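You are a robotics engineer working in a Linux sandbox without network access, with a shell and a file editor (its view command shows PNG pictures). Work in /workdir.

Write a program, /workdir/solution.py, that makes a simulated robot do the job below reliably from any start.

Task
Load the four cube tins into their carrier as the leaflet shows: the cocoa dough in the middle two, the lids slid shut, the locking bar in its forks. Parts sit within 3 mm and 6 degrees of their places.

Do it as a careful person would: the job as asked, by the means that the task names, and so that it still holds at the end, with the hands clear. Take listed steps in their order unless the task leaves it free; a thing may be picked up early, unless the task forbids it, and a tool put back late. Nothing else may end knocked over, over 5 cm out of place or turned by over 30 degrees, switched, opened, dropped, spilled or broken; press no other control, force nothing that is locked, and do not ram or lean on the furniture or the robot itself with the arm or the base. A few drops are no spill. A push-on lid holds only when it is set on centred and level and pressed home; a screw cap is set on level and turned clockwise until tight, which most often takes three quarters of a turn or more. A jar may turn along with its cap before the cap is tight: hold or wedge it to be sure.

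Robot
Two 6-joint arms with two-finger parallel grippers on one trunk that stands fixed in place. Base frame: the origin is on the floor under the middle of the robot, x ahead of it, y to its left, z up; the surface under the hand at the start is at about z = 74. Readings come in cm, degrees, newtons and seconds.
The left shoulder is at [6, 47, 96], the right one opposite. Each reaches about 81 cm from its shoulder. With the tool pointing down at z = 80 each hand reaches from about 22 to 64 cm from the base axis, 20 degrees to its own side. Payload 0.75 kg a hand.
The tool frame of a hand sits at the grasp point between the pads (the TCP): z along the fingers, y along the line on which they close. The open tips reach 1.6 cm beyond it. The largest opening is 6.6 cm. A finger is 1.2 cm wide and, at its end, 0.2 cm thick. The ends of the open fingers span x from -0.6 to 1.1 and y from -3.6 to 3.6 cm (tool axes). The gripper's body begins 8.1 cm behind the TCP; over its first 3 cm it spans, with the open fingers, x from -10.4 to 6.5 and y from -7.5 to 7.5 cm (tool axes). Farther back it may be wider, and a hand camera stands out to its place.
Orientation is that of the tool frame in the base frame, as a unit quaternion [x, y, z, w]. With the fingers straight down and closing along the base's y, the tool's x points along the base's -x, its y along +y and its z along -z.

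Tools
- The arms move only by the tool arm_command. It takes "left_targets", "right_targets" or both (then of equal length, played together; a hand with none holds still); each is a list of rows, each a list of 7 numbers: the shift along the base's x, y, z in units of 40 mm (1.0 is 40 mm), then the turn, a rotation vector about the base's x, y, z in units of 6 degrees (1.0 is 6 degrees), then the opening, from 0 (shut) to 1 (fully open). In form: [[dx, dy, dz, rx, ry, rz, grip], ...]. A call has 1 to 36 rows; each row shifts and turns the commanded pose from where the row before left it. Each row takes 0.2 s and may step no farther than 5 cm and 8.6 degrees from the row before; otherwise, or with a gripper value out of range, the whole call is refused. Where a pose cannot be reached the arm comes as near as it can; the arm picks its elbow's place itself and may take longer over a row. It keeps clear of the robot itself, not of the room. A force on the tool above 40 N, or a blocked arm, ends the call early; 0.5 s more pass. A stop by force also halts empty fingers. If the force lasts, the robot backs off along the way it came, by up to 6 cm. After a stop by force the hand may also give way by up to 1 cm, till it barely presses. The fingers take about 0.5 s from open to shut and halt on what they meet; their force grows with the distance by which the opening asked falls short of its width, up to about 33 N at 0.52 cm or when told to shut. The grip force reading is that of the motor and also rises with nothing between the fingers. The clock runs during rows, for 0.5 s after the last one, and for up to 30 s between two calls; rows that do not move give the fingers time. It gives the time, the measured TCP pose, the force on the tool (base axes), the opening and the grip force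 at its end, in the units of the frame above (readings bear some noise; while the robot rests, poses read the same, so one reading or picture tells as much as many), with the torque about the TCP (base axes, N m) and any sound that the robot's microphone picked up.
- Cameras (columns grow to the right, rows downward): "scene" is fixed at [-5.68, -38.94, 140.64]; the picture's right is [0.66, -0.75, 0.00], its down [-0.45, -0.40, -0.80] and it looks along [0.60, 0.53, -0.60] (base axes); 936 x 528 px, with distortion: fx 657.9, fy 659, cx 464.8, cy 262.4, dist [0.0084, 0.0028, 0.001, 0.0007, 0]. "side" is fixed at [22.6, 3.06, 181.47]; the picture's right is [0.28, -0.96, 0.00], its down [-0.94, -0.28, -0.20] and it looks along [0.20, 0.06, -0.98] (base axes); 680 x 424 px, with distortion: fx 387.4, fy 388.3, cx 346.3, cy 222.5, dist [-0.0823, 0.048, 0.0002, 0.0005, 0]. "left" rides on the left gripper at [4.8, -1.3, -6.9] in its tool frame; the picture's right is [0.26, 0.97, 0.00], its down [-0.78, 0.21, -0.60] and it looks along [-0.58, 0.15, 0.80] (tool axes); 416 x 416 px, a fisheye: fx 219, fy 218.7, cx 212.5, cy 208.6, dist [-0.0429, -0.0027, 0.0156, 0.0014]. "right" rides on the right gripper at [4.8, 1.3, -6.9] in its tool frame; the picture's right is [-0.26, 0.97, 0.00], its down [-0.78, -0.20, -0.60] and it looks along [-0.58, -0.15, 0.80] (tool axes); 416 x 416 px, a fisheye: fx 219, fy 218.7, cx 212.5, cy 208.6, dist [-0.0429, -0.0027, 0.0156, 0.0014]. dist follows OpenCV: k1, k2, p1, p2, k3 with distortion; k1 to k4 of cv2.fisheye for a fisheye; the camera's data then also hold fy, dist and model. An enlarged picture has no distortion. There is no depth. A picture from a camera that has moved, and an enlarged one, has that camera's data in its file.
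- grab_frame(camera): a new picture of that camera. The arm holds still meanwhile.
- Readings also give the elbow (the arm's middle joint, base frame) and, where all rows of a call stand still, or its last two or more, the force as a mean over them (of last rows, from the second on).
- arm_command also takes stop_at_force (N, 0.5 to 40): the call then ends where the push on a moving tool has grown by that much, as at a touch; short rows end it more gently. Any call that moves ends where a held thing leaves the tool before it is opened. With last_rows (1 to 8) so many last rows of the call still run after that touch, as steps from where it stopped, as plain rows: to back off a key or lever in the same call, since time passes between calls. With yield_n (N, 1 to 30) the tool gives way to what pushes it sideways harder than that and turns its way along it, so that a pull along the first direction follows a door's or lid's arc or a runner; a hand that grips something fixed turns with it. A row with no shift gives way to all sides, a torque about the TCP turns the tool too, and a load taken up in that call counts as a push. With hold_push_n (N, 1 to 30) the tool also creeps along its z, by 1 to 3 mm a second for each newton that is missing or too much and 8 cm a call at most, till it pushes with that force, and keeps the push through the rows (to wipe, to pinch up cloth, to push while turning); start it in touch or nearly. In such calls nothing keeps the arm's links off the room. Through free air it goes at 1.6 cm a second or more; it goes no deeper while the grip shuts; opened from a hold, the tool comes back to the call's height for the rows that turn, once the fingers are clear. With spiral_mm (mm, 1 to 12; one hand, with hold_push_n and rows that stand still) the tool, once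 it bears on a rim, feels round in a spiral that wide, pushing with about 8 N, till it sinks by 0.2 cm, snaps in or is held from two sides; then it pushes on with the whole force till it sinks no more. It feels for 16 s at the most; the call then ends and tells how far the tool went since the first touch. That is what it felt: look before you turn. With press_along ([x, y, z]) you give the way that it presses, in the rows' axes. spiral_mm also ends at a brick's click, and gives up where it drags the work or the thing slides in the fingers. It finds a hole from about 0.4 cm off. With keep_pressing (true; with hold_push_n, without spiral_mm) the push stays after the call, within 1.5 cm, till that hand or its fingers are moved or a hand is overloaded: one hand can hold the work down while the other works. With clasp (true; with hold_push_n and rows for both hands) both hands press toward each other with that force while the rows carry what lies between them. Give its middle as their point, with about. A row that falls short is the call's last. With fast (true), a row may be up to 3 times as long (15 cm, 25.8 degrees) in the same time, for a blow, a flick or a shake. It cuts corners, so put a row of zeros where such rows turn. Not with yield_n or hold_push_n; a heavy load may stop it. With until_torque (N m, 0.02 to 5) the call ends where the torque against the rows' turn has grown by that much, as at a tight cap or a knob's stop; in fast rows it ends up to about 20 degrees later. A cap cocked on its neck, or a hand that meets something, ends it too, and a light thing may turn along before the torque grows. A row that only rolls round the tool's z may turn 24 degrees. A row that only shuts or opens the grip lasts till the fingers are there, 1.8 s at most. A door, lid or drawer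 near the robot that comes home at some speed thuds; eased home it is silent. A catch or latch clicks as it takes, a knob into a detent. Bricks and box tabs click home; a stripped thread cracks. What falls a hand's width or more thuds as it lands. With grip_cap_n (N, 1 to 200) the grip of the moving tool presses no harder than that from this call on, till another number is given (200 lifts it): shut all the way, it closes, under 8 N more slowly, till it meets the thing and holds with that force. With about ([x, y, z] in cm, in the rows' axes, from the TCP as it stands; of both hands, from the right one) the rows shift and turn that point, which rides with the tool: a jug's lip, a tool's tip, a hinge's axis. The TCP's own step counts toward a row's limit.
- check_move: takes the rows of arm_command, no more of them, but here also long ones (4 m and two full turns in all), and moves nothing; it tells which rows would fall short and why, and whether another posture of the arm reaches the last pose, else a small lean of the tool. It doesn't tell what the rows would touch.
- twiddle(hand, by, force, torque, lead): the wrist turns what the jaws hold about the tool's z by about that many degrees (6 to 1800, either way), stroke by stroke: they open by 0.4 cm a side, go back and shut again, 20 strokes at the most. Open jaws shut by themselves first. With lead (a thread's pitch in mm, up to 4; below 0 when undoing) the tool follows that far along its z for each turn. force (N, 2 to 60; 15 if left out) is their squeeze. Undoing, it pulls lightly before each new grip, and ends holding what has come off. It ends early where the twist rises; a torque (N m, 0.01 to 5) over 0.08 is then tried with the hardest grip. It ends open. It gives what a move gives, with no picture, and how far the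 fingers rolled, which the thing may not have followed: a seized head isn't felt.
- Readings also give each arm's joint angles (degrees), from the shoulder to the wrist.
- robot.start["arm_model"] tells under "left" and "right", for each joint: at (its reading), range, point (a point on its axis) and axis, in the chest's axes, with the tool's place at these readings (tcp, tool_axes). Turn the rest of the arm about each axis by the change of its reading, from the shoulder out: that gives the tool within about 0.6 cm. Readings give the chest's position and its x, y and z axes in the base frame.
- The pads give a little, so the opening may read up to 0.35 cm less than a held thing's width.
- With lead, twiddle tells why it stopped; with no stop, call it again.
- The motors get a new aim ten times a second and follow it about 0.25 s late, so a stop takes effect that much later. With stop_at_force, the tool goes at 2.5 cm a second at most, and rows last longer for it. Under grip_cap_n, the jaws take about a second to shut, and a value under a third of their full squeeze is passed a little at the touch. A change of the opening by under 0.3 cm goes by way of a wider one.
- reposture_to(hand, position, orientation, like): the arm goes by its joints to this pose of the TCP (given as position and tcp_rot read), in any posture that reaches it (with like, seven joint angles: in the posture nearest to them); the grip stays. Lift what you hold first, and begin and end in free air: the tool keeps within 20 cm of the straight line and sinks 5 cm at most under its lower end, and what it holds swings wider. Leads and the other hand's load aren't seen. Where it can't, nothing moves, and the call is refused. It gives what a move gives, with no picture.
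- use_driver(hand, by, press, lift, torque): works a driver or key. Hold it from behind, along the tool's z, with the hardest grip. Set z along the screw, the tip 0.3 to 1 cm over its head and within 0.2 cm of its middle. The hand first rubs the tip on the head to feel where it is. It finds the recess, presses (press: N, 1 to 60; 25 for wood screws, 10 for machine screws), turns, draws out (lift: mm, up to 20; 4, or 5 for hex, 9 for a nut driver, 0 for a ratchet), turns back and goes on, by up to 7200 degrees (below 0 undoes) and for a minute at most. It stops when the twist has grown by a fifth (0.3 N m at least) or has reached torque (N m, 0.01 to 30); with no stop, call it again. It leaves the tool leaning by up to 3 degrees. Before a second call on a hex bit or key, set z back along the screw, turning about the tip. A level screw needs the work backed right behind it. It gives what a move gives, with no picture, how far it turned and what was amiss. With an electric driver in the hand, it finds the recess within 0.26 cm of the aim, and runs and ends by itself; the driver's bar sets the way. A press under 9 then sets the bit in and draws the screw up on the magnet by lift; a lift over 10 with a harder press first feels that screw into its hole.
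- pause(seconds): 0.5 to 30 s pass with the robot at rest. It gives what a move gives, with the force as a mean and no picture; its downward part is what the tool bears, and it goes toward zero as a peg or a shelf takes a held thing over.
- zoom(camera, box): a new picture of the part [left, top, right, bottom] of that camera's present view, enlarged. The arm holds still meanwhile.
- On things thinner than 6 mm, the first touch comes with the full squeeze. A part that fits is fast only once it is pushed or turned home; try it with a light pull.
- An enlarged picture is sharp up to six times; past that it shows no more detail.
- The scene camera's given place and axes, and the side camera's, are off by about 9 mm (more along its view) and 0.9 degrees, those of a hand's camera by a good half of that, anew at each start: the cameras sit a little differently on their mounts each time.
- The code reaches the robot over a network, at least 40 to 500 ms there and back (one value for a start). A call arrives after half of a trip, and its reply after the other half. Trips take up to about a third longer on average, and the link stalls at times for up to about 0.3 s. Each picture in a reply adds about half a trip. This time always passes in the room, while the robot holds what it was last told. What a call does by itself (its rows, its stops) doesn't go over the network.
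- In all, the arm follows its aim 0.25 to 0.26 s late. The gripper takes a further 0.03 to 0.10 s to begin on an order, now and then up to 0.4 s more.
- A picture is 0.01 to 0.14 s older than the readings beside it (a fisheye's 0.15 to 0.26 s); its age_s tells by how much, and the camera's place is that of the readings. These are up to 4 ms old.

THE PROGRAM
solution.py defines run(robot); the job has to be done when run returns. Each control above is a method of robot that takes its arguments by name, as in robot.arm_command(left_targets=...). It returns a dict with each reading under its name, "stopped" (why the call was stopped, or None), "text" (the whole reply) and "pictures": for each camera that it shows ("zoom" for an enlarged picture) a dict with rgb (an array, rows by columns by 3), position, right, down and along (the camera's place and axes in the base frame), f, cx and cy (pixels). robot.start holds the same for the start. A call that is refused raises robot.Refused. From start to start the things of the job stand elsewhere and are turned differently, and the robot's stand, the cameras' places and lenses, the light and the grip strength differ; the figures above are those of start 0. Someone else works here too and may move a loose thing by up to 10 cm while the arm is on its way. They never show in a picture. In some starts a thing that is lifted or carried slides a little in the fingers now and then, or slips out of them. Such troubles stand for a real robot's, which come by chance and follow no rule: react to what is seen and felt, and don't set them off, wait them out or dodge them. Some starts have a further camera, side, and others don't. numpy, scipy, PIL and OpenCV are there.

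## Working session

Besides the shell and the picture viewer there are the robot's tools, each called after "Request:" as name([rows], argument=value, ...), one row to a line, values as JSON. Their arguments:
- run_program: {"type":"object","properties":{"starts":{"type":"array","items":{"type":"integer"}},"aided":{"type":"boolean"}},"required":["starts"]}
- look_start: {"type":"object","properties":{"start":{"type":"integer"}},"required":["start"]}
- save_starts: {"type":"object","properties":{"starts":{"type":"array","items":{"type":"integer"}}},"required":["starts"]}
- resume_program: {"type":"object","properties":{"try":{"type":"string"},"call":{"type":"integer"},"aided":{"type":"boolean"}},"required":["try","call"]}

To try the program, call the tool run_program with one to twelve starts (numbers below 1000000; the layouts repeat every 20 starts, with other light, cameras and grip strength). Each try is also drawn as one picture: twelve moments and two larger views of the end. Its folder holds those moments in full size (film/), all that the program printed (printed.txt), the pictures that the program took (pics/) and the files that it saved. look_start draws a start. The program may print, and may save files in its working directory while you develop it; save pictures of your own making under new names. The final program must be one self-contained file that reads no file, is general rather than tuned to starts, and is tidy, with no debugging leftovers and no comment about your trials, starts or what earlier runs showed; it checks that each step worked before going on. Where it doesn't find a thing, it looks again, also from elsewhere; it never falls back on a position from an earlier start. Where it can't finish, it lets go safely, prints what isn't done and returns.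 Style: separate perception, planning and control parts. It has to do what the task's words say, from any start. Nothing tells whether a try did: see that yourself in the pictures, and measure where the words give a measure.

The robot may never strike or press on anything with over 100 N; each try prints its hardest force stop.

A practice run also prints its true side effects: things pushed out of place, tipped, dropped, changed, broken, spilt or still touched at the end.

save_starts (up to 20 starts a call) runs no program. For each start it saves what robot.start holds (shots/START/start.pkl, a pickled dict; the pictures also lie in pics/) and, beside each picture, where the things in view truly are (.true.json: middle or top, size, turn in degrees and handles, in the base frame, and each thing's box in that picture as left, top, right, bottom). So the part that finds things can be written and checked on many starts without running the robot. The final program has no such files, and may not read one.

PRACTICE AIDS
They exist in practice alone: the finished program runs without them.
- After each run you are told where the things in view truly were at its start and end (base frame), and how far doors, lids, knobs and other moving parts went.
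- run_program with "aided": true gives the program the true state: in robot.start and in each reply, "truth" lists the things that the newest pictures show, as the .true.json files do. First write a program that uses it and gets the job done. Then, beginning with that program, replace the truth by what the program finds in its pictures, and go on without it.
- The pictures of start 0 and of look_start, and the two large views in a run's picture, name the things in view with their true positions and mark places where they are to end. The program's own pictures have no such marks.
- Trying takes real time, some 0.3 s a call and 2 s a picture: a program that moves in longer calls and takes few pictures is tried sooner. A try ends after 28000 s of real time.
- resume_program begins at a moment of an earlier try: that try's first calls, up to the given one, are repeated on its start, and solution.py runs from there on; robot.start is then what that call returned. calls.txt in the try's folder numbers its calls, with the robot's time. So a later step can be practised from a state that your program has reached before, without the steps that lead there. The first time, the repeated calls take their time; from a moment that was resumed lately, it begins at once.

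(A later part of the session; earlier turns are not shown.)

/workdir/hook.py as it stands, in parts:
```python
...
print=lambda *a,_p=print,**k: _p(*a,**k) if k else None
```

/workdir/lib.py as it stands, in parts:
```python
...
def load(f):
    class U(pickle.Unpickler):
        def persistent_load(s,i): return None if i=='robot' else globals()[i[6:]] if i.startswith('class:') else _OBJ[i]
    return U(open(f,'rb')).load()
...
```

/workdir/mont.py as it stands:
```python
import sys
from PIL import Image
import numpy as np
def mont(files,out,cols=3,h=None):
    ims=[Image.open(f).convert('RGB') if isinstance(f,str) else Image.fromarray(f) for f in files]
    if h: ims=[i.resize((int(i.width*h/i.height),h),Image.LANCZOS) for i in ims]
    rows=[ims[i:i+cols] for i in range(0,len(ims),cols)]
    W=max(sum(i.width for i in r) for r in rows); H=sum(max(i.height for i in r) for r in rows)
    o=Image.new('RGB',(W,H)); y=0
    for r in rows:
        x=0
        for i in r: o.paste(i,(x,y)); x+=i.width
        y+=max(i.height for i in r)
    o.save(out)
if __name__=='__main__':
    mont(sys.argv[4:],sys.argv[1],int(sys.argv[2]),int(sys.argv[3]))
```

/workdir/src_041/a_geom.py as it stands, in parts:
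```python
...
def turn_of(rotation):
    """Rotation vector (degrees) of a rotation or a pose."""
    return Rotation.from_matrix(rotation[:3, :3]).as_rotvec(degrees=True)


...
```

```bash
cd /workdir && cat src/e_job.py hook.py
```

```text
# ============================================================================
# The job
# ============================================================================

LOOKOUTS = {"left": [([39, 44, 97], 0, 5), ([56, 44, 97], 0, 10), ([58, 27, 94], -12, 18), ([56, 10, 94], -12, 27),
                     ([39, 16, 97], -12, 8)],
            "right": [([55, -9, 96], 20, 20), ([39, -9, 97], 15, 8)]}
HANDOVER = pose([46, 1, TABLE_Z + 16], rot_z(85) @ rot_x(15) @ rot_y(135))
ORDER = (TIN,) * 4 + ROLLS + (LID,) * 4 + (BAR,)
PATIENCE = 30  # steps and setbacks in a row that bring no further part in


class Job:
    def __init__(self, robot):
        self.world = World()
        self.left, self.right = (Hand(robot, side, self.world) for side in ("left", "right"))
        self.tours, self.drawn_from, self.surveyed = 0, [], False

    def tour(self, hand):
        """Pictures of the table from above, each time from slightly other places."""
        sights, aside = [], rot_z(137 * self.tours) @ [2.5 * min(self.tours, 1), 0, 0]
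        for position, heading, tilt in LOOKOUTS[hand.side]:
            hand.arrive(pose(position + aside, tool_rotation(heading, tilt)))
            sights.append(hand.look())
        hand.move(REST[hand.side], pace=4.0)
        return sights

    def survey(self):
        left, right = self.tour(self.left), self.tour(self.right)
        self.tours += 1
        if not self.world.anchor(left):
            raise Setback("the carrier is not seen")
        self.world.align(self.world.spot_carrier(right))
        self.left.calibrate(left)
        self.right.calibrate(right)
        guesses = self.world.take_stock(left + right)
        if len(self.world.loaded) < len(ORDER):
            kind, base, seat = self.next_seat()
            guesses.append(Part(kind, base.frame @ seat))
        for guess in guesses:
            if guess.kind in self.world.missing():
                hand = self.left if abreast(guess.middle, self.left.kinematics.shoulder) < 66 or guess.middle[1] > 0 else self.right
                self.world.add_stray(guess, hand.look_round(guess.middle))
                hand.travel(REST[hand.side])
        self.world.map_room(left + right)

    def start_afresh(self):
        self.right.withdraw()
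        self.left.withdraw()
        self.survey()
        if self.world.missing():
            self.survey()
        self.surveyed = True

    def next_seat(self):
        """The kind of part that goes in next, what it goes onto, and where on that."""
        done = len(self.world.loaded)
        kind = ORDER[done]
        if kind in (TIN, BAR):
            return kind, self.world.carrier, POCKETS[done] if kind is TIN else BAR_SEAT
        return kind, self.world.loaded[done % 4], LID_SHUT if kind is LID else ROLL_SEAT

    def seat(self, gap, away=(0, 0, 4.0)):
        self.world.fit_in(self.left.load, *self.next_seat()[1:])
        self.left.let_go(gap, away)

    def load_tin(self, tin, grasp):
        hand, (_, carrier, pocket) = self.left, self.next_seat()
        hand.pick(tin, grasp)
        hand.lower(carrier, lambda: clear_of(hand.placing(carrier.frame @ pocket), TIN_RELEASE, carrier),
                   POCKET_TOP + 0.3, 0.25, 0.45)
        self.seat(0.8)

    def load_roll(self, roll, grasp):
        hand, tin = self.left, self.next_seat()[1]
        hand.pick(roll, grasp)
        hand.lower(tin, lambda: clear_of(hand.placing(tin.frame @ ROLL_SEAT), ROLL_RELEASE, tin),
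                   TIN_HEIGHT - 0.7, 0.12, 0.6, ROLL_LANDING)
        self.seat(0.55, OVER_ROLL)

    def close_tin(self, lid, grasp):
        hand, tin = self.left, self.next_seat()[1]

        def slid(back, up=0.0):
            return hand.placing(tin.frame @ pose([-back, 0, up]) @ LID_SHUT)

        hand.pick(lid, grasp)
        hand.line_up(tin, lambda: slid(6.0, 0.8), 0.14, (1, 0, -1))
        hand.way_out = [slid(6.0)]
        for back, up in ((5.2, -0.05), (4.0, -0.05), (1.5, 0), (-0.25, 0)):
            hand.move(slid(back, up), pace=0.4, learn=0)
            hand.track(tin)
        lid.put(hand.tool @ hand.hold)
        if not lies_in(lid, tin.frame @ LID_SHUT):
            raise Setback("the lid does not run on its tin's rim")
        self.seat(2.0)

    def inspect(self, part):
        """How far a part that has been put in lies from its seat; None if it is not seen there."""
        sights = self.right.watch(self.left) if part.kind is BAR else [self.left.track(part)]
        if part.kind in ROLLS:
            part.base.local = part.base.seat
            self.world.measure(part.base, TIN_PLAY, sights)
        return self.world.measure(part, SEAT_SPREADS[part.kind], sights)

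    def prove(self, part):
        """Look whether the part that went in last sits right, and mend it if not."""
        post = self.left.eased(tool_at(part.middle + [-1, 0, 8], tool_rotation(-15, 28)))
        if part.kind is not BAR and apart(self.left.tool, post)[0] > 7:
            self.left.travel(post)
        for attempt in range(6):
            miss = self.inspect(part)
            log("CONFIRM", part.kind.name, miss)
            if miss is None:
                break
            if sits_right(part.kind, miss / (1 + 0.08 * attempt)):
                part.local, part.sound = part.seat, True
                return
            if part.kind in ROLLS:
                self.centre_roll(part)
            elif part.kind is LID and miss[2] < 0.25:
                self.left.slide(part, sliding_grasps(self.left, part.base)[0], pose([0.3 - miss[0], 0, 0]))
            else:
                break
        self.world.take_out(part)
        raise Setback(f"the {part.kind.name} does not sit right")

    def centre_roll(self, roll):
        """Draw a roll to the middle of its tin with the shut fingertips on the trailing side of its top."""
        hand, tin, miss = self.left, roll.base, roll.local[:2, 3]
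        rotation = hand.eased(tool_at(roll.middle + [1.5, 0, 2], tool_rotation(-30, 15)))[:3, :3]
        hand.press_on(roll, np.r_[0.6 * unit(miss), ROLL_HEIGHT], rotation)
        for share in (0.8, 0.7, 0.7):
            hand.drag(-share * tin.frame[:3, :2] @ miss[:2])
            miss = self.inspect(roll)
            log("  drag", miss)
            if miss is None or np.linalg.norm(miss[:2]) < 0.14:
                break
        hand.move(raised(hand.tool, 2.5), shifted(hand.tool, OVER_ROLL), pace=2.6)

    def relay_lid(self, hand, lid, grasp, place):
        self.left.travel(REST["left"])
        hand.pick(lid, grasp)
        hand.set_down(place)
        hand.track(lid)
        lid.sound = True
        hand.travel(REST[hand.side])

    def turn_over(self, part, hand, grasp, place):
        hand.pick(part, grasp)
        hand.set_down(place)
        self.surveyed = False

    def draw_carrier(self, grasp, place):
        carrier, start = self.world.carrier, self.world.carrier.frame
        self.left.slide(carrier, grasp, inverse(start) @ place, 0.2)
        self.drawn_from.append(start)
        self.surveyed = False

    def fetch_bar(self, bar, grasp):
        """Bring the bar out from behind the carrier while that is still empty."""
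        hand, carrier = self.left, self.world.carrier
        hand.pick(bar, grasp)
        over = BAR.resting(np.array([-2, 5, 0]), FORK_TOP + 3, rot_y(BAR.pitch_of(hand.picked_at)))
        hand.travel(carrier.frame @ over @ inverse(hand.hold))
        sight = hand.look()
        if self.world.locate(sight, carrier, Spread(1.0, 1.0, 3.0, 1.5), bar).support < SURE:
            for _, fix in self.world.spot_carrier([sight]):
                carrier.put(fix.frame)
        hand.set_down(choose_bar_place(hand, hand, self.world, bar, grasp))
        hand.track(bar)
        bar.sound, self.surveyed = BAR.pitch_of(bar.frame) == 0, False

    def tow_bar(self, bar, spot, rotation, places):
        """Draw a bar that the fingers cannot get round into the open, with their tips pressed on its end."""
        self.left.press_on(bar, spot, rotation)
        bar.put(places[-2])
        bar.sound = self.surveyed = False
        self.left.wipe(np.diff([apply(place, spot) for place in places], axis=0))

    def stand_bar(self, bar, grasp):
        """Set a flat bar on its edge: the left hand turns it halfway, the right one takes it by its faces and goes on."""
        upright = bar_grasp(0, along=apply(grasp.tool, TIP)[1] - 3.3)
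        place = choose_bar_place(self.right, self.left, self.world, bar, upright)
        self.left.pick(bar, grasp)
        self.left.travel(HANDOVER @ inverse(self.left.hold))
        self.right.take_from(self.left, upright._replace(tool=BAR_FLIP @ upright.tool))
        place = self.right.picked_at = place @ BAR_FLIP
        self.right.set_down(raised(place, -0.4))
        bar.put(place @ BAR_FLIP)
        self.surveyed = False

    def watch_bar(self):
        """How far the held bar's two ends lie from their places."""
        hand, bar = self.left, self.left.load
        bar.put(hand.tool @ hand.hold)
        frame, support = gauge(bar, [0.3, 0.8, 0.3, 3, 1.5, 1], self.right.watch(hand), self.world.parts(bar))
        if support < 0.4 or hand.width < 0.6 * hand.held_width:
            raise Setback("the bar is not seen in the fingers")
        hand.hold = hand.steady_hold = inverse(hand.tool) @ frame
        return apply(inverse(self.world.carrier.frame @ BAR_SEAT) @ frame, BAR_ENDS) - BAR_ENDS

    def steer_bar(self, ends, within=np.inf, learn=0.7):
        """Move the held bar till its ends lie as given, and tell where they are."""
        for attempt in range(6):
            goal = self.left.placing(self.world.carrier.frame @ BAR_SEAT @ bar_between(ends))
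            self.left.move(clear_of(goal, 1.4, *self.world.loaded), pace=0.3, learn=learn)
            seen = self.watch_bar()
            if (np.abs(seen - ends) < np.multiply(within, 1 + 0.2 * attempt)).all():
                break
        return seen

    def lock(self, bar, grasp):
        """Bring the bar down behind the lids' tabs, set its right end in against the fork's wall, then its left."""
        hand, carrier = self.left, self.world.carrier
        self.right.grip(FULL_WIDTH)
        hand.pick(bar, grasp)
        ends = np.array([[-0.7, 0.4, 5.2], [-0.8, 0.4, 6.6]])
        hand.travel(raised(hand.placing(carrier.frame @ BAR_SEAT @ bar_between(ends)), 1.5))
        hand.track(carrier)
        self.watch_bar()
        self.steer_bar(ends, [0.3, 0.4, 1.0])
        ends[:, 2] = 3.0, 4.4
        self.steer_bar(ends, [0.3, 0.3, 0.5])
        for end, levels in enumerate((((2.7, 4.3), (1.2, 2.8)), ((1.0, 2.6), (1.2, 1.2)))):
            for probe in (-0.05, -0.05, -0.3, 0.15, -0.15):
                ends[end, 0], ends[:, 2] = probe, levels[0]
                self.steer_bar(ends, np.roll([[0.15, 0.25, 0.4], [0.4, 0.25, 0.5]], end, 0), 0.7 - 0.3 * end)
                ends[:, 2] = levels[1]
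                if self.steer_bar(ends, learn=0)[:end + 1, 2].max() < 1.75:
                    break
            else:
                raise Setback("the bar does not go into its forks")
            ends[:, 1] = -0.2
        self.seat(0.9)

    def preparation(self):
        """The step, if any, that had better come before the carrier is full."""
        hand, world = self.left, self.world
        origin = [*self.drawn_from, world.carrier.frame][0]
        if not world.loaded and self.tours < 6 and (choice := choose_carrier_place(hand, world, origin)):
            return self.draw_carrier, *choice
        for bar in world.spare(BAR):
            if not bar_waits_well(hand, world, bar, bar.frame):
                if not world.loaded and (grasp := choose_bar_grasp(hand, world, bar)):
                    return self.fetch_bar, bar, grasp
                if len(world.loaded) <= 4 and (choice := choose_tow(hand, world, bar)):
                    return self.tow_bar, bar, *choice
        return None

    def next_step(self):
        """What to do next: a method and its arguments."""
        hand, world = self.left, self.world
        if not self.surveyed:
            return (self.start_afresh,)
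        if world.loaded and not world.loaded[-1].sound:
            return self.prove, world.loaded[-1]
        if step := self.preparation():
            return step
        kind, base, seat = self.next_seat()
        for part in world.spare(kind):
            if lies_in(part, base.frame @ seat):
                return world.fit_in, part, base, seat
            if kind is BAR and (grasp := choose_bar_grasp(hand, world, part)):
                return self.stand_bar if BAR.pitch_of(part.frame) else self.lock, part, grasp
            if kind is BAR and (choice := choose_tow(hand, world, part)):
                return self.tow_bar, part, *choice
        if kind is TIN and (choice := choose_tin(hand, world, base.frame @ seat)):
            return self.load_tin, *choice
        if kind in ROLLS and (choice := choose_roll(hand, world, kind, base)):
            return self.load_roll, *choice
        if kind is LID and (choice := choose_lid(hand, world, base)):
            return self.close_tin, *choice
        for giver in (self.right, hand):
            if kind is LID and (choice := choose_relay(giver, hand, world, base)):
                return self.relay_lid, giver, *choice
        for part in world.spare(kind):
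            if choice := choose_turn((hand, self.right), world, part):
                return self.turn_over, part, *choice
        raise Setback(f"there is no {kind.name} that the hands can take")

    def work(self):
        """Take step after step till all parts sit right; gives how many do."""
        done = idle = 0
        while done < len(ORDER) and idle < PATIENCE:
            try:
                step, *arguments = self.next_step()
                step(*arguments)
            except Setback as setback:
                log("SETBACK", setback)
                print(f"Setback: {setback}.")
                self.surveyed = False
            sound = sum(part.sound for part in self.world.loaded)
            done, idle = sound, 0 if sound > done else idle + 1
        return done

    def stand_down(self):
        """Leave the hands empty and clear; a load that cannot be put back is given up."""
        for hand in (self.right, self.left):
            for attempt in range(4):
                try:
                    hand.withdraw()
                    break
                except Setback as setback:
                    print(f"Setback: {setback}.")
                    hand.load = hand.load if attempt < 2 else None


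def run(robot):
    job = Job(robot)
    try:
        done = job.work()
    finally:
        job.stand_down()
    if done < len(ORDER):
        print("Not done. Still to go in:", ", ".join(kind.name for kind in ORDER[done:]))
    else:
        print("Done: the tins are filled, shut and locked in their carrier.")


# ---- development harness ----
import pickle, time, traceback, json, os, sys
sys.path.insert(0,'/workdir')
import dev as _dev
from PIL import Image as _Image
np.set_printoptions(precision=2,suppress=True,linewidth=220,floatmode='fixed')
_K={k.name:k for k in (CARRIER,TIN,LID,PLAIN,COCOA,BAR)}
_OBJ={**{n:k for n,k in _K.items()},**{n+'.shape':k.shape for n,k in _K.items()},'F1':FINGERS[1],'F-1':FINGERS[-1]}
class _P(pickle.Pickler):
    def persistent_id(s,o):
        if isinstance(o,_Robot): return 'robot'
        if isinstance(o,type) and globals().get(o.__name__) is o and o is not Rotation: return 'class:'+o.__name__
        if isinstance(o,(Kind,Shape)): return next((n for n,k in _OBJ.items() if k is o),None)
def _load(f,robot=None):
    class U(pickle.Unpickler):
        def persistent_load(s,i): return robot if i=='robot' else globals()[i[6:]] if i.startswith('class:') else _OBJ[i]
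    return U(open(f,'rb')).load()
_S=dict(n=0,t=0,truth=None,t0=time.time())
def log(*a):
    a=tuple(str(x)[:70] if isinstance(x,Exception) else x for x in a)
    a+=_S.pop('extra',())
    with open('log.txt','a') as f: print(f"[{_S['n']:3d}]",*[round(x,2) if isinstance(x,float) else x for x in a],file=f)
def _true(part,frame=None):
    frame=part.frame if frame is None else frame; key={'plain roll':'plain','cocoa roll':'cocoa','tin':'cube tin'}.get(part.kind.name,part.kind.name)
    c=[t for t in _S['truth'] or [] if key in t['name']]
    return min(c,key=lambda t:np.hypot(*(t['centre'][:2]-frame[:2,3]))) if c else None
def _rel(h,part):
    a,b=_true(part),_true(h.load,h.tool@h.hold)
    if not(a and b): return ()
    return 'true',apply(inverse(pose([*a['centre'][:2],a['foot_top_z'][0]],rot_z(yaw_of(part.frame)))),np.array(b['centre'])-[0,0,b['size'][2]/2]),b['tilt']
class _Robot:
    def __init__(s,r): s.r=r; s.start=r.start
    def __getattr__(s,name):
        def call(**k):
            r=getattr(s.r,name)(**k); _S['n']+=1; _S['t']=r.get('time_s',_S['t']); _S['last']=r
            if r.get('pictures'):
                _S['pic']=list(r['pictures'].values())[0]
                if r.get('truth'):
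                    _S['truth']=r['truth']; open('truth.jsonl','a').write(json.dumps([_S['n'],r['truth']])+'\n')
            if r.get('stopped'): log('STOPPED',r['stopped'][:90],r['left_force'])
            for key in r:
                if 'sound' in key or 'heard' in key: log('SOUND',r[key])
            return r
        return call
def _wrap(cls,name,after):
    f=getattr(cls,name)
    def g(self,*a,**k):
        r=f(self,*a,**k); after(self,r,*a,**k); return r
    setattr(cls,name,g)
def _looked(h,s,*a,**k):
    s.n=_S['n']; s.fixes=[]
    os.makedirs('s',exist_ok=True)
    _P(open(f's/{s.n:03d}.pkl','wb')).dump(dict(pic={k:v for k,v in _S['pic'].items() if k!='rgb'},hand={k:v for k,v in h.__dict__.items() if k not in('kinematics','world')},kin=h.kinematics,parts=(h.world.carrier,h.world.loaded,h.world.loose),truth=_S['truth']))
    _Image.fromarray(s.view.rgb).save(f's/{s.n:03d}.png')
def _tracked(h,s,part,*a,**k):
    f=next(f for f in s.fixes if f.error is h.error)
    if h.load and h.load.kind is LID and part.kind is CARRIER: part=min((p for p in h.world.loaded if p.kind is TIN),key=lambda p:apart(p.frame,h.tool)[0])
    _P(open(f's/{s.n:03d}.fit','wb')).dump(([(h.load.kind,inverse(h.mount)@h.hold)] if h.load else [])+[(p.kind,inverse(h.tool@h.mount)@p.frame) for p in h.world.parts() if p.root is part.root and p is not h.load])
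    log(h.side[0],'track',part.kind.name,'{%.1f %.1f %.1f'%(*part.frame[:2,3],yaw_of(part.frame)),'sh %.2f de'%f.shown,(h.error-h.usual_error)[2:5],'} %.2f'%f.support,
        *(('load',difference(inverse(part.frame)@h.tool@h.hold,np.eye(4)),'%.2f'%getattr(s,'gs',0),*_rel(h,part)) if h.load else ('tip',apply(inverse(part.frame)@h.tool,TIP))))
_wrap(Hand,'look',_looked); _wrap(Hand,'track',_tracked)
_wrap(Sight,'locate',lambda s,r,*a,**k: s.fixes.append(r) if hasattr(s,'fixes') else None)
_gauge=gauge
def gauge(part,spread,sights,others,quick=False):
    r=_gauge(part,spread,sights,others,quick); _S['gs']=r[1]
    if _S.get('making'): return r
    for s in sights: _P(open(f's/{s.n:03d}.fit','wb')).dump([(part.kind,inverse(s.camera())@r[0])]); s.gs=r[1]
    a=_true(part); b=min((t for t in _S['truth'] or [] if t['name']=='cube tin'),key=lambda t:np.hypot(*(t['centre'][:2]-part.frame[:2,3])),default=None)
    if a and part.kind is BAR and len(sights)==1: log('  offered',difference(r[0],part.frame),'%.2f'%r[1],apply(r[0],BAR.middle)-a['centre'])
    if a and b and part.kind in (LID,PLAIN,COCOA): _S['extra']=('true',rot_z(-yaw_of(part.frame))@(np.array(a['centre'])-b['centre']),a['tilt'])
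    return r
def _gr(s,r,kind,hold,*a,**k):
    s.gs=r[1]; d=apply(inverse(r[0]),TIP)-apply(inverse(hold),TIP); t=difference(r[0],hold)[3:]
    if r[2] or r[1]<.45: log('  HOLD',kind.name,'dtip',d,'turn',t,'%.2f'%r[1])
_wrap(Sight,'grasped',_gr)
_wrap(Arm,'grip',lambda h,r,*a,**k: log(h.side[0],'grip',float(a[0]),'->',h.width))
def _wb(job,r):
    h=job.left; log('  bar',r[0],r[1],'%.2f'%_S['gs'],*_rel(h,job.world.carrier))
_wrap(Job,'watch_bar',_wb)
_sb=Job.steer_bar
def _steer(job,ends,*a,**k): log('steer',ends[0],ends[1]); return _sb(job,ends,*a,**k)
Job.steer_bar=_steer
class _Done(Exception): pass
def _next(job,r):
    if r[0].__name__!='prove': _P(open(f'state{_S["n"]}.pkl','wb')).dump((0,job)); log('==',r[0].__name__,len(job.world.loaded),'t',_S['t'],'real',round(time.time()-_S['t0']))
    if (len(job.world.loaded)>=LAST and r[0].__name__!='prove') or _S['n']>_S.get('n0',0)+MORE: raise _Done
    if r[0].__name__=='turn_over': log('TURN',r[2].side,'lean %.0f -> %.0f tilt %.0f -> %.0f'%(lean_of(r[1].frame),lean_of(r[4]),180-lean_of(r[1].frame@r[3].tool),180-lean_of(r[4]@r[3].tool)),r[4][:2,3])
_wrap(Job,'next_step',_next)
_wrap(Job,'survey',lambda job,r: log('survey missing',[k.name for k in job.world.missing()]))
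_make_out=make_out
def make_out(kind,*a):
    _S['making']=1; r=_make_out(kind,*a); _S['making']=0
    for s in a[2]: _P(open(f's/{s.n:03d}.fit','wb')).dump([(kind,inverse(s.camera())@r[0])])
    p=Part(kind,r[0]); t=_true(p)
    log('STRAY',kind.name,p.middle,'lean %.0f sup %.2f'%(lean_of(r[0]),r[1]),*(('true',t['centre'],t['tilt']) if t else ())); return r
import random
def _inject(h,row):
    def cut(rows):
        del h._send; rows=[r/h.ROW_UNITS for r in rows]
        k=min(row,len(rows)-1); R=[[*map(float,r),0.0] for r in rows[:k]]+[[*map(float,r),min(1,(h.width+1.2)/6.6)] for r in (list(rows[k:k+1])+[np.zeros(6)]*3)[:3]]
        h._read(h.robot.arm_command(**{h.side+'_targets':R})); raise Setback('injected drop')
    h._send=cut
def _picked(h,r,part,grasp):
    rng=_S.setdefault('rng',random.Random(str(h.robot.start['left_position'])))
    if rng.random()<INJECT.get('lock' if len(h.world.loaded)==12 else part.kind.name.split()[-1],0) and _S.get('drops',0)<INJECT['most'] and _S.get('lastdrop')!=len(h.world.loaded):
        _S['drops']=_S.get('drops',0)+1; _S['lastdrop']=len(h.world.loaded); _inject(h,rng.randint(*INJECT['rows']))
_wrap(Hand,'pick',_picked)
_wrap(Hand,'take_from',lambda h,r,*a: log('TAKEN',h.width))
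def _dragged(h,r,shift): log('  asked',shift[:2],'went',(apply(h.tool,TIP)-_S['tip0']))
_drag=Hand.drag
def _d(h,shift): _S['tip0']=apply(h.tool,TIP); _drag(h,shift); _dragged(h,0,shift)
Hand.drag=_d
_wrap(Hand,'touch_down',lambda h,r,part,aim: log('  touched',h.tool[:3,3]-aim()[:3,3]))
if INJECT.get('off'):
    _placing=Hand.placing
    def _p2(h,frame):
        rng=random.Random(str(h.robot.start['left_position'])+str(len(h.world.loaded)))
        return _placing(h,shifted(frame,rot_z(rng.uniform(0,360))@[INJECT['off'],0,0]) if h.load.kind in ROLLS else frame)
    Hand.placing=_p2
if INJECT.get('early'):
    Job.next_seat=lambda job:(BAR,job.world.carrier,BAR_SEAT)
    Job.preparation=lambda job,f=Job.preparation: None if _S.get('stood') else f(job)
    _wrap(Hand,'take_from',lambda *a:_S.update(stood=1))
    def lock(*a): raise _Done
    Job.lock=lock
def _resume_file(robot):
    def miss(f):
        n=int(f.split('state')[-1][:-4]); l=next(l for l in open(os.path.dirname(f)+'/calls.txt') if l.split()[0]==str(n))
        return abs(float(l.split()[1])-robot.start['time_s'])
    return min(('/workdir/runs/'+f.replace('/workdir/runs/','') for f in RESUME.split(',')),key=miss)
def run(robot):
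    robot=_Robot(robot)
    if robot.start['time_s']>0: job=_load(_resume_file(robot),robot)[1]; job.__dict__.setdefault('drawn_from',[]); job.surveyed&=not FIRST; _S['n']=int(_resume_file(robot).split('state')[-1][:-4])
    else: job=Job(robot)
    _S['n0']=_S['n']; Part.trusted=False
    try:
        done=job.work(); job.stand_down(); log('== end',done,_S['t'],round(time.time()-_S['t0']))
    except _Done: pass
    except Exception:
        log('EXC',[(f.name,f.lineno) for f in traceback.extract_tb(sys.exc_info()[2])][2:],repr(sys.exc_info()[1])); print(sys.exc_info()[1])
print=lambda *a,_p=print,**k: _p(*a,**k) if k else None
```

```bash
cd /workdir && export OMP_NUM_THREADS=1 OPENBLAS_NUM_THREADS=1; cat dev.py; ls shots; ls runs/046_start34; cat > t70.py <<'E'
from lib import *
for d in sorted(glob.glob('runs/04[56]_start*')):
    fs=sorted(glob.glob(d+'/state*.pkl'))
    if not fs: continue
    J=load(fs[0])[1]
    for h in (J.left,J.right):
        print(d[5:],h.side,h.mount[:3,3],turn_of(h.mount),round(h.mount_support,2))
E
python3 t70.py
```

```text
import json, pickle, glob, os, numpy as np
from PIL import Image
from mont import mont
def loadpic(f):
    f=f.replace('.png','').replace('.json','')
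    d=json.load(open(f+'.json')); d['rgb']=np.array(Image.open(f+'.png').convert('RGB')); return d
def start(i): return pickle.load(open(f'/workdir/shots/{i}/start.pkl','rb'))
def truth(i):
    th={}
    for f in glob.glob(f'/workdir/shots/{i}/pics/*.true.json'):
        for t in json.load(open(f))['things']: th[(t['name'],tuple(t['centre']))]=t
    return [th[k] for k in sorted(th)]
import cv2
def draw(view,items,scale=2,img=None):
    im=cv2.resize(view.rgb,None,fx=scale,fy=scale,interpolation=cv2.INTER_CUBIC) if img is None else img
    for it in items:
        shape,T=it[:2]; col=it[2] if len(it)>2 else (0,255,0)
        sh,ol=shape.visible(np.linalg.inv(T)[:3,3])
        ap=lambda P: P@T[:3,:3].T+T[:3,3]
        a=view.project(ap(shape.middles-.5*shape.halves))[sh]; b=view.project(ap(shape.middles+.5*shape.halves))[sh]
        for p,q in zip(a,b):
            if np.abs(p).max()<5000 and np.abs(q).max()<5000:
                cv2.line(im,tuple((((p+.5)*scale-.5)*16).astype(int)),tuple((((q+.5)*scale-.5)*16).astype(int)),col,1,cv2.LINE_AA,4)
    return im
np.set_printoptions(precision=3,suppress=True,linewidth=200)
def plot(series,out,w=1500,h=260):
    rows=[]
    cols=[(0,0,0),(220,0,0),(0,150,0),(0,0,255),(200,120,0),(160,0,160),(0,160,160)]
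    for title,S in series:
        im=np.full((h,w,3),255,np.uint8); lo=min(np.min(s) for s in S); hi=max(np.max(s) for s in S)+1e-6
        Y=lambda v:(h-8-(np.asarray(v)-lo)/(hi-lo)*(h-16)).astype(int)
        st=0.5 if hi-lo<8 else 5
        for g in np.arange(np.ceil(lo/st)*st,hi,st): cv2.line(im,(0,int(Y(g))),(w,int(Y(g))),(220,220,220)); cv2.putText(im,f'{g:.1f}',(0,int(Y(g))),0,.35,(0,0,0))
        for s,c in zip(S,cols):
            P=np.c_[np.linspace(30,w-5,len(s)).astype(int),Y(s)]; cv2.polylines(im,[P.astype(np.int32)],False,c,1,cv2.LINE_AA)
            for p in P: cv2.circle(im,tuple(map(int,p)),1,c,-1)
        cv2.putText(im,title,(40,14),0,.5,(0,0,0)); im[-1]=0; rows.append(im)
    Image.fromarray(np.vstack(rows)).save(out)
0
1
10
11
12
13
14
15
16
17
18
19
2
3
4
5
6
7
8
9
calls.txt
film
film.png
log.txt
pics
printed.txt
s
solution.py
state0.pkl
state100.pkl
state112.pkl
state136.pkl
state150.pkl
state174.pkl
state185.pkl
state24.pkl
state246.pkl
state261.pkl
state323.pkl
state338.pkl
state38.pkl
state392.pkl
state403.pkl
state465.pkl
state476.pkl
state545.pkl
state554.pkl
state616.pkl
state62.pkl
state627.pkl
state689.pkl
state698.pkl
state759.pkl
state76.pkl
state784.pkl
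state795.pkl
state856.pkl
state865.pkl
state927.pkl
truth.jsonl
045_start33 left [ 5.10 -1.38 -7.05] [-31.19 -23.87  72.66] 0.92
045_start33 right [ 5.02  0.95 -6.28] [-25.46 -33.35 100.93] 0.92
045_start34 left [ 3.87 -1.50 -6.53] [-31.01 -23.99  72.12] 0.46
045_start34 right [ 4.83  1.02 -6.55] [-25.69 -33.41 100.69] 0.93
045_start35 left [ 4.84 -0.88 -7.53] [-31.30 -23.94  72.60] 0.91
045_start35 right [ 4.98  1.43 -7.37] [-25.54 -33.50 100.78] 0.92
045_start36 left [ 4.46 -1.17 -6.36] [-31.09 -23.87  72.66] 0.93
045_start36 right [ 4.52  1.17 -6.31] [-25.49 -33.34 100.71] 0.93
045_start37 left [ 4.85 -1.58 -6.89] [-31.08 -23.96  72.53] 0.94
045_start37 right [ 5.19  1.28 -6.87] [-25.57 -33.36 100.75] 0.93
045_start38 left [ 4.01 -1.32 -5.45] [-30.97 -23.87  72.26] 0.87
045_start38 right [ 4.74  1.41 -7.26] [-25.72 -33.38 100.45] 0.92
045_start39 left [ 4.90 -1.14 -7.07] [-31.35 -23.91  72.59] 0.93
045_start39 right [ 4.37  0.95 -6.87] [-25.66 -33.56 100.73] 0.92
045_start40 left [ 4.34 -1.40 -6.04] [-30.91 -23.96  72.12] 0.91
045_start40 right [ 5.53  1.09 -6.86] [-25.53 -33.38 100.90] 0.92
045_start44 left [ 4.90 -1.37 -6.99] [-31.17 -24.14  72.33] 0.93
045_start44 right [ 5.13  1.13 -7.49] [-25.56 -33.63 100.62] 0.92
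045_start47 left [ 4.95 -0.91 -6.56] [-31.09 -23.98  72.34] 0.93
045_start47 right [ 4.48  0.94 -6.91] [-25.82 -33.53 101.28] 0.91
045_start48 left [ 5.05 -1.12 -7.16] [-31.25 -23.84  72.54] 0.93
045_start48 right [ 5.49  1.66 -7.83] [-25.68 -33.32 100.85] 0.93
045_start50 left [ 4.52 -1.94 -5.94] [-30.96 -23.89  72.56] 0.93
045_start50 right [ 4.98  1.23 -6.99] [-25.73 -33.26 101.00] 0.92
046_start34 left [ 3.87 -1.50 -6.53] [-31.01 -23.99  72.12] 0.46
046_start34 right [ 4.83  1.02 -6.55] [-25.69 -33.41 100.69] 0.93
046_start39 left [ 4.90 -1.14 -7.07] [-31.35 -23.91  72.59] 0.93
046_start39 right [ 4.37  0.95 -6.87] [-25.66 -33.56 100.73] 0.92
046_start41 left [ 4.56 -1.14 -7.33] [-31.22 -24.01  72.58] 0.91
046_start41 right [ 5.01  1.57 -6.66] [-25.55 -33.36 100.69] 0.93
046_start42 left [ 5.08 -0.54 -6.90] [-31.41 -23.91  72.56] 0.88
046_start42 right [ 4.78  1.30 -6.90] [-25.73 -33.41 101.12] 0.93
046_start43 left [ 4.97 -1.78 -6.99] [-30.84 -24.02  72.32] 0.93
046_start43 right [ 4.66  1.20 -6.84] [-25.40 -33.57 100.36] 0.93
046_start47 left [ 4.95 -0.91 -6.56] [-31.09 -23.98  72.34] 0.93
046_start47 right [ 4.48  0.94 -6.91] [-25.82 -33.53 101.28] 0.91
```

Request:
save_starts(starts=[34,38,42,50,100,101,102,103,104,105,106,107,108,109,110,111,112,113,114,115])

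```text
shots/34: start.pkl, pics/000_scene.true.json, pics/000_right.true.json, pics/000_left.true.json, pics/000_side.true.json
shots/38: start.pkl, pics/000_scene.true.json, pics/000_right.true.json, pics/000_left.true.json, pics/000_side.true.json
shots/42: start.pkl, pics/000_scene.true.json, pics/000_right.true.json, pics/000_left.true.json, pics/000_side.true.json
shots/50: start.pkl, pics/000_scene.true.json, pics/000_right.true.json, pics/000_left.true.json, pics/000_side.true.json
shots/100: start.pkl, pics/000_scene.true.json, pics/000_right.true.json, pics/000_left.true.json, pics/000_side.true.json
shots/101: start.pkl, pics/000_scene.true.json, pics/000_right.true.json, pics/000_left.true.json, pics/000_side.true.json
shots/102: start.pkl, pics/000_scene.true.json, pics/000_right.true.json, pics/000_left.true.json, pics/000_side.true.json
shots/103: start.pkl, pics/000_scene.true.json, pics/000_right.true.json, pics/000_left.true.json, pics/000_side.true.json
shots/104: start.pkl, pics/000_scene.true.json, pics/000_right.true.json, pics/000_left.true.json, pics/000_side.true.json
shots/105: start.pkl, pics/000_scene.true.json, pics/000_right.true.json, pics/000_left.true.json, pics/000_side.true.json
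shots/106: start.pkl, pics/000_scene.true.json, pics/000_right.true.json, pics/000_left.true.json, pics/000_side.true.json
shots/107: start.pkl, pics/000_scene.true.json, pics/000_right.true.json, pics/000_left.true.json, pics/000_side.true.json
shots/108: start.pkl, pics/000_scene.true.json, pics/000_right.true.json, pics/000_left.true.json, pics/000_side.true.json
shots/109: start.pkl, pics/000_scene.true.json, pics/000_right.true.json, pics/000_left.true.json, pics/000_side.true.json
shots/110: start.pkl, pics/000_scene.true.json, pics/000_right.true.json, pics/000_left.true.json, pics/000_side.true.json
shots/111: start.pkl, pics/000_scene.true.json, pics/000_right.true.json, pics/000_left.true.json, pics/000_side.true.json
shots/112: start.pkl, pics/000_scene.true.json, pics/000_right.true.json, pics/000_left.true.json, pics/000_side.true.json
shots/113: start.pkl, pics/000_scene.true.json, pics/000_right.true.json, pics/000_left.true.json, pics/000_side.true.json
shots/114: start.pkl, pics/000_scene.true.json, pics/000_right.true.json, pics/000_left.true.json, pics/000_side.true.json
shots/115: start.pkl, pics/000_scene.true.json, pics/000_right.true.json, pics/000_left.true.json, pics/000_side.true.json
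```

```bash
cd /workdir && cat src/b1_shape.py
```

```text
# ============================================================================
# Perception: shapes made of convex solids, and their fit to a picture's edges
# ============================================================================

def box(xs, ys, zs):
    return np.array(list(itertools.product(xs, ys, zs)), float)


def square_ring(profile, centre=(0, 0)):
    """Four mitred walls; profile lists (half width, height) round the wall's section."""
    wall = np.array([[half, side * half, z] for half, z in profile for side in (-1, 1)])
    return [wall @ rot_z(90 * k).T + [*centre, 0] for k in range(4)]


def mirrored(*solids):
    return [np.asarray(solid, float) * [1, side, 1] for solid in solids for side in (1, -1)]


class Shape:
    """A union of convex solids, with its edges cut into short pieces.

    worth weighs the pieces by their places. Of a rounded shape only the outline is looked for.
    """

    def __init__(self, solids, piece=0.8, worth=lambda middles: np.ones(len(middles)), rounded=False):
        hulls = [ConvexHull(solid) for solid in solids]
        planes = [np.unique(hull.equations.round(6), axis=0) for hull in hulls]
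        self.planes = np.vstack(planes)
        self.starts = np.cumsum([0] + [len(p) for p in planes[:-1]])
        self.solids, self.corners = solids, np.vstack(solids)
        self.bounds = np.array([(np.min(solid, 0), np.max(solid, 0)) for solid in solids])
        pieces = [p for hull in hulls for p in self._pieces(hull, piece)]
        middles, halves, faces = (np.array(column) for column in zip(*pieces))
        around = np.radians(np.arange(5, 360, 10))[None, :, None]
        ring = np.cos(around) * faces[:, None, 0] + np.sin(around) * np.cross(unit(halves), faces[:, 0])[:, None]
        buried = (self.distance(middles[:, None] + 0.01 * ring) < 0).mean(1)
        smooth = (faces[:, 0] * faces[:, 1]).sum(1) > 0.93
        real = np.where(smooth, buried < 0.55, (np.abs(buried - 0.5) > 0.05) & (buried < 0.9))
        real &= np.isin(np.arange(len(real)), np.unique(middles.round(2), axis=0, return_index=True)[1])
        real &= worth(middles) > 0
        self.middles, self.halves, self.faces, self.smooth = middles[real], halves[real], faces[real], smooth[real]
        self.worth = worth(self.middles)
        self.smooth |= rounded

    @staticmethod
    def _pieces(hull, piece):
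        for i, neighbours in enumerate(hull.neighbors):
            for k, j in enumerate(neighbours):
                normals = hull.equations[[i, j], :3]
                a, b = hull.points[np.delete(hull.simplices[i], k)]
                length = np.linalg.norm(b - a)
                if j < i or normals[0] @ normals[1] > 0.9999 or length < 0.35:
                    continue
                count = max(1, round(length / piece))
                for share in (np.arange(count) + 0.5) / count:
                    yield a + share * (b - a), (b - a) / count / 2, normals

    def distance(self, points):
        """Rough signed distance of points from the shape."""
        heights = points @ self.planes[:, :3].T + self.planes[:, 3]
        return np.maximum.reduceat(heights, self.starts, axis=-1).min(-1)

    def hides(self, points, eye, margin=-0.004):
        """Which points the shape hides from the eye."""
        near = points @ self.planes[:, :3].T + self.planes[:, 3] - margin
        far = self.planes[:, :3] @ eye + self.planes[:, 3] - margin
        crossing = near / np.where(np.abs(near - far) < 1e-9, 1e-9, near - far)
        enter = np.where(near > 0, np.where(far > 0, 2.0, crossing), 0.0)
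        leave = np.where((near <= 0) & (far > 0), crossing, 1.0)
        return (np.maximum.reduceat(enter, self.starts, axis=1) < np.minimum.reduceat(leave, self.starts, axis=1)).any(1)

    def visible(self, eye):
        """Which edge pieces show from the eye, and which are outlines."""
        facing = np.einsum("nkd,nd->nk", self.faces, eye - self.middles) > 0
        outline = facing[:, 0] != facing[:, 1]
        shown = np.where(self.smooth, outline, facing.any(1))
        shown[shown] = ~self.hides(self.middles[shown], eye)
        return shown, outline

    def joined(self, other, frame):
        """This shape with another one fixed to it."""
        whole, turn = copy.copy(self), frame[:3, :3].T
        added = dict(planes=other.planes @ inverse(frame), starts=other.starts + len(self.planes),
                     middles=apply(frame, other.middles), halves=other.halves @ turn, faces=other.faces @ turn,
                     smooth=other.smooth, worth=other.worth)
        for name, values in added.items():
            setattr(whole, name, np.concatenate([getattr(self, name), values]))
        return whole


def screened(points, screens):
    """Which points of the camera's frame lie behind any of the posed shapes."""
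    hidden = np.zeros(len(points), bool)
    for shape, frame in screens:
        back = inverse(frame)
        hidden |= shape.hides(apply(back, points), back[:3, 3], margin=0.02)
    return hidden


class Edges:
    """The picture's edges near the edge pieces of a shape, as posed in the camera's frame."""

    PEAKS = 6

    def __init__(self, view, shape, in_camera, reach, screens=()):
        self.view = view
        shown, outline = shape.visible(inverse(in_camera)[:3, 3])
        points = apply(in_camera, shape.middles)
        shown[shown] = ~screened(points[shown], screens)
        centres = view.project(points)
        halves = view.project(apply(in_camera, shape.middles + shape.halves)) - centres
        shown &= view.shows(centres) & (points[:, 2] > 1) & (np.linalg.norm(halves, axis=1) > 0.8)
        self.index = np.flatnonzero(shown)
        self.points, self.outline = shape.middles[shown], outline[shown]
        self.centres, halves = centres[shown], halves[shown]
        self.normals = unit(halves[:, ::-1] * [1, -1])
        self.weights = np.minimum(np.linalg.norm(halves, axis=1) / 4, 1) * np.where(self.outline, 1.0, 0.6) * shape.worth[shown]
        self.offsets = np.zeros((len(self.points), self.PEAKS))
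        self.strengths = np.zeros_like(self.offsets)
        if len(self.points):
            self._find_peaks(halves, int(np.ceil(reach)) + 2)

    def _find_peaks(self, halves, reach):
        across = np.arange(-reach, reach + 1.0)
        along = np.linspace(-0.8, 0.8, 7)
        spots = (self.centres[:, None, None] + across[None, :, None, None] * self.normals[:, None, None]
                 + along[None, None, :, None] * halves[:, None, None])
        strips = self.view.sample(self.view.tones, spots.reshape(len(spots), -1, 2)).reshape(*spots.shape[:3], 3)
        slopes = (strips[:, 2:] - strips[:, :-2]) / 2
        response = np.linalg.norm(slopes.mean(2), axis=-1)
        low, middle, high = response[:, :-2], response[:, 1:-1], response[:, 2:]
        peaks = np.where((middle >= low) & (middle > high), middle, 0)
        places = across[2:-2] + np.clip(0.5 * (low - high) / np.minimum(low - 2 * middle + high, -1e-9), -0.5, 0.5)
        nearby = ndimage.maximum_filter1d(middle, 7, axis=1)
        peaks = peaks ** 2 / (peaks ** 2 + EDGE_CONTRAST ** 2) * peaks / (nearby + 1e-9)
        best = np.argsort(-peaks * np.exp(-(places / reach) ** 2), axis=1)[:, :self.PEAKS]
        self.offsets = np.take_along_axis(places, best, 1)
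        self.strengths = np.take_along_axis(peaks, best, 1)

    def slide(self, in_camera, points=None):
        """How far (pixels) each piece has moved across itself at another pose."""
        pixels = self.view.project(apply(in_camera, self.points if points is None else points))
        return ((pixels - self.centres) * self.normals).sum(1)

    def match(self, slide, blur):
        """For each piece: its miss (pixels), the trust in it, and its support."""
        misses = self.offsets - slide[:, None]
        likely = self.strengths * np.exp(-0.5 * (misses / blur) ** 2)
        total = likely.sum(1)
        return (likely * misses).sum(1) / (total + 1e-9), self.weights * total / (total + 0.15), likely.max(1)

    def evidence(self):
        """The length of the picture's edges that the pieces explain, beyond what chance would; neighbours share it."""
        borne = self.match(np.zeros(len(self.points)), 1.5)[2]
        crowd = np.exp(-((self.centres[:, None] - self.centres) ** 2).sum(2) / 18).sum(1)
        return ((borne - 0.35) * self.weights / crowd).sum()

    def support(self, in_camera, blur):
        return (self.match(self.slide(in_camera), blur)[2] * self.weights).sum() / (self.weights.sum() + 2)


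EDGE_CONTRAST = 0.035


def nudge(values):
    return pose(values[:3], rotvec(values[3:]))


def nudged(frame, about, values):
    """The frame, shifted along and turned about level axes of its own heading through one of its points."""
    level = pose(apply(frame, about), rot_z(yaw_of(frame)))
    return level @ nudge(values) @ inverse(level) @ frame


def fit(shape, looks, spread, reach, start=None, finest=1.0):
    """Adjust some values till the shape lies on the edges of one or more pictures.

    Each look is (view, place, screens): place turns the values into the shape's pose in that camera's frame, and
    screens may hide it. spread is the expected size of each value, reach the first search width (pixels).
    Gives the values and the share of the edges that the pictures bear out.
    """
    spread = np.asarray(spread, float)
    values = np.zeros(len(spread)) if start is None else np.array(start, float)
    steps = 0.01 * np.eye(len(values))
    blur = max(reach / 2, finest)
    while True:
        found = [(Edges(view, shape, place(values), 2.5 * blur, screens), place) for view, place, screens in looks]
        if min(len(edges.points) for edges, _ in found) < 6:
            return values, 0.0
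        slopes = [np.stack([edges.slide(place(values + step)) / 0.01 for step in steps], 1) for edges, place in found]
        change = np.zeros(len(values))
        for _ in range(6):
            stiffness, pull = np.diag(2 / spread ** 2), -2 * (values + change) / spread ** 2
            for (edges, _), slope in zip(found, slopes):
                miss, trust, _ = edges.match(slope @ change, blur)
                weighted = slope.T * trust / blur ** 2
                stiffness, pull = stiffness + weighted @ slope, pull + weighted @ miss
            change += np.linalg.solve(stiffness, pull)
        values = values + change
        if blur <= finest:
            return values, float(np.mean([edges.support(place(values), 1.2 * finest) for edges, place in found]))
        blur = max(blur * 0.6, finest)


def search(shape, looks, spread, draws=1500, rivals=4):
    """Like fit, but from anywhere within the spread: the best of many drawn values are refined."""
    spread = np.asarray(spread, float)
    rest = np.zeros(len(spread))
    found = []
    for view, place, screens in looks:
        edges = Edges(view, shape, place(rest), 3, screens)
        if len(edges.points) < 6:
            return rest, 0.0
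        slopes = np.stack([edges.slide(place(step)) / 0.01 for step in 0.01 * np.diag(spread)], 1)
        reach = int(np.clip(2.2 * np.median(np.linalg.norm(slopes, axis=1)), 6, 45))
        found.append((Edges(view, shape, place(rest), reach, screens), slopes, reach))
    chance = np.random.default_rng(0)
    best = rest[None]
    for width in (1.0, 0.4, 0.15):
        drawn = best[np.arange(draws) % len(best)] + width * chance.normal(size=(draws, len(rest)))
        score = -0.004 * (drawn ** 2).sum(1)
        for edges, slopes, reach in found:
            misses = edges.offsets[:, None] - np.arange(-2 * reach, 2 * reach + 1)[None, :, None]
            table = (edges.strengths[:, None] * np.exp(-0.5 * (misses / max(1.5, width * reach / 8)) ** 2)).max(2)
            slides = np.clip(np.rint(slopes @ drawn.T).astype(int) + 2 * reach, 0, 4 * reach)
            score += edges.weights @ np.take_along_axis(table, slides, 1) / edges.weights.sum() / len(found)
        ranked = drawn[np.argsort(-score)[:300]]
        best = ranked[distinct(ranked @ found[0][1].T, 2.5, 30)]
    starts = [rest, *(best[:rivals] * spread)]
    sharp = max((fit(shape, looks, spread, 5, start) for start in starts),
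                key=lambda result: result[1] - 0.003 * ((result[0] / spread) ** 2).sum())
    broad = fit(shape, looks, spread, 7, sharp[0])
    return broad if broad[1] > sharp[1] - 0.03 else sharp


def distinct(rows, gap, most):
    """Indices of the first rows that differ from one another by more than the gap."""
    kept = [0]
    for i, row in enumerate(rows):
        if len(kept) < most and ((rows[kept] - row) ** 2).mean(1).min() > gap ** 2:
            kept.append(i)
    return kept
```

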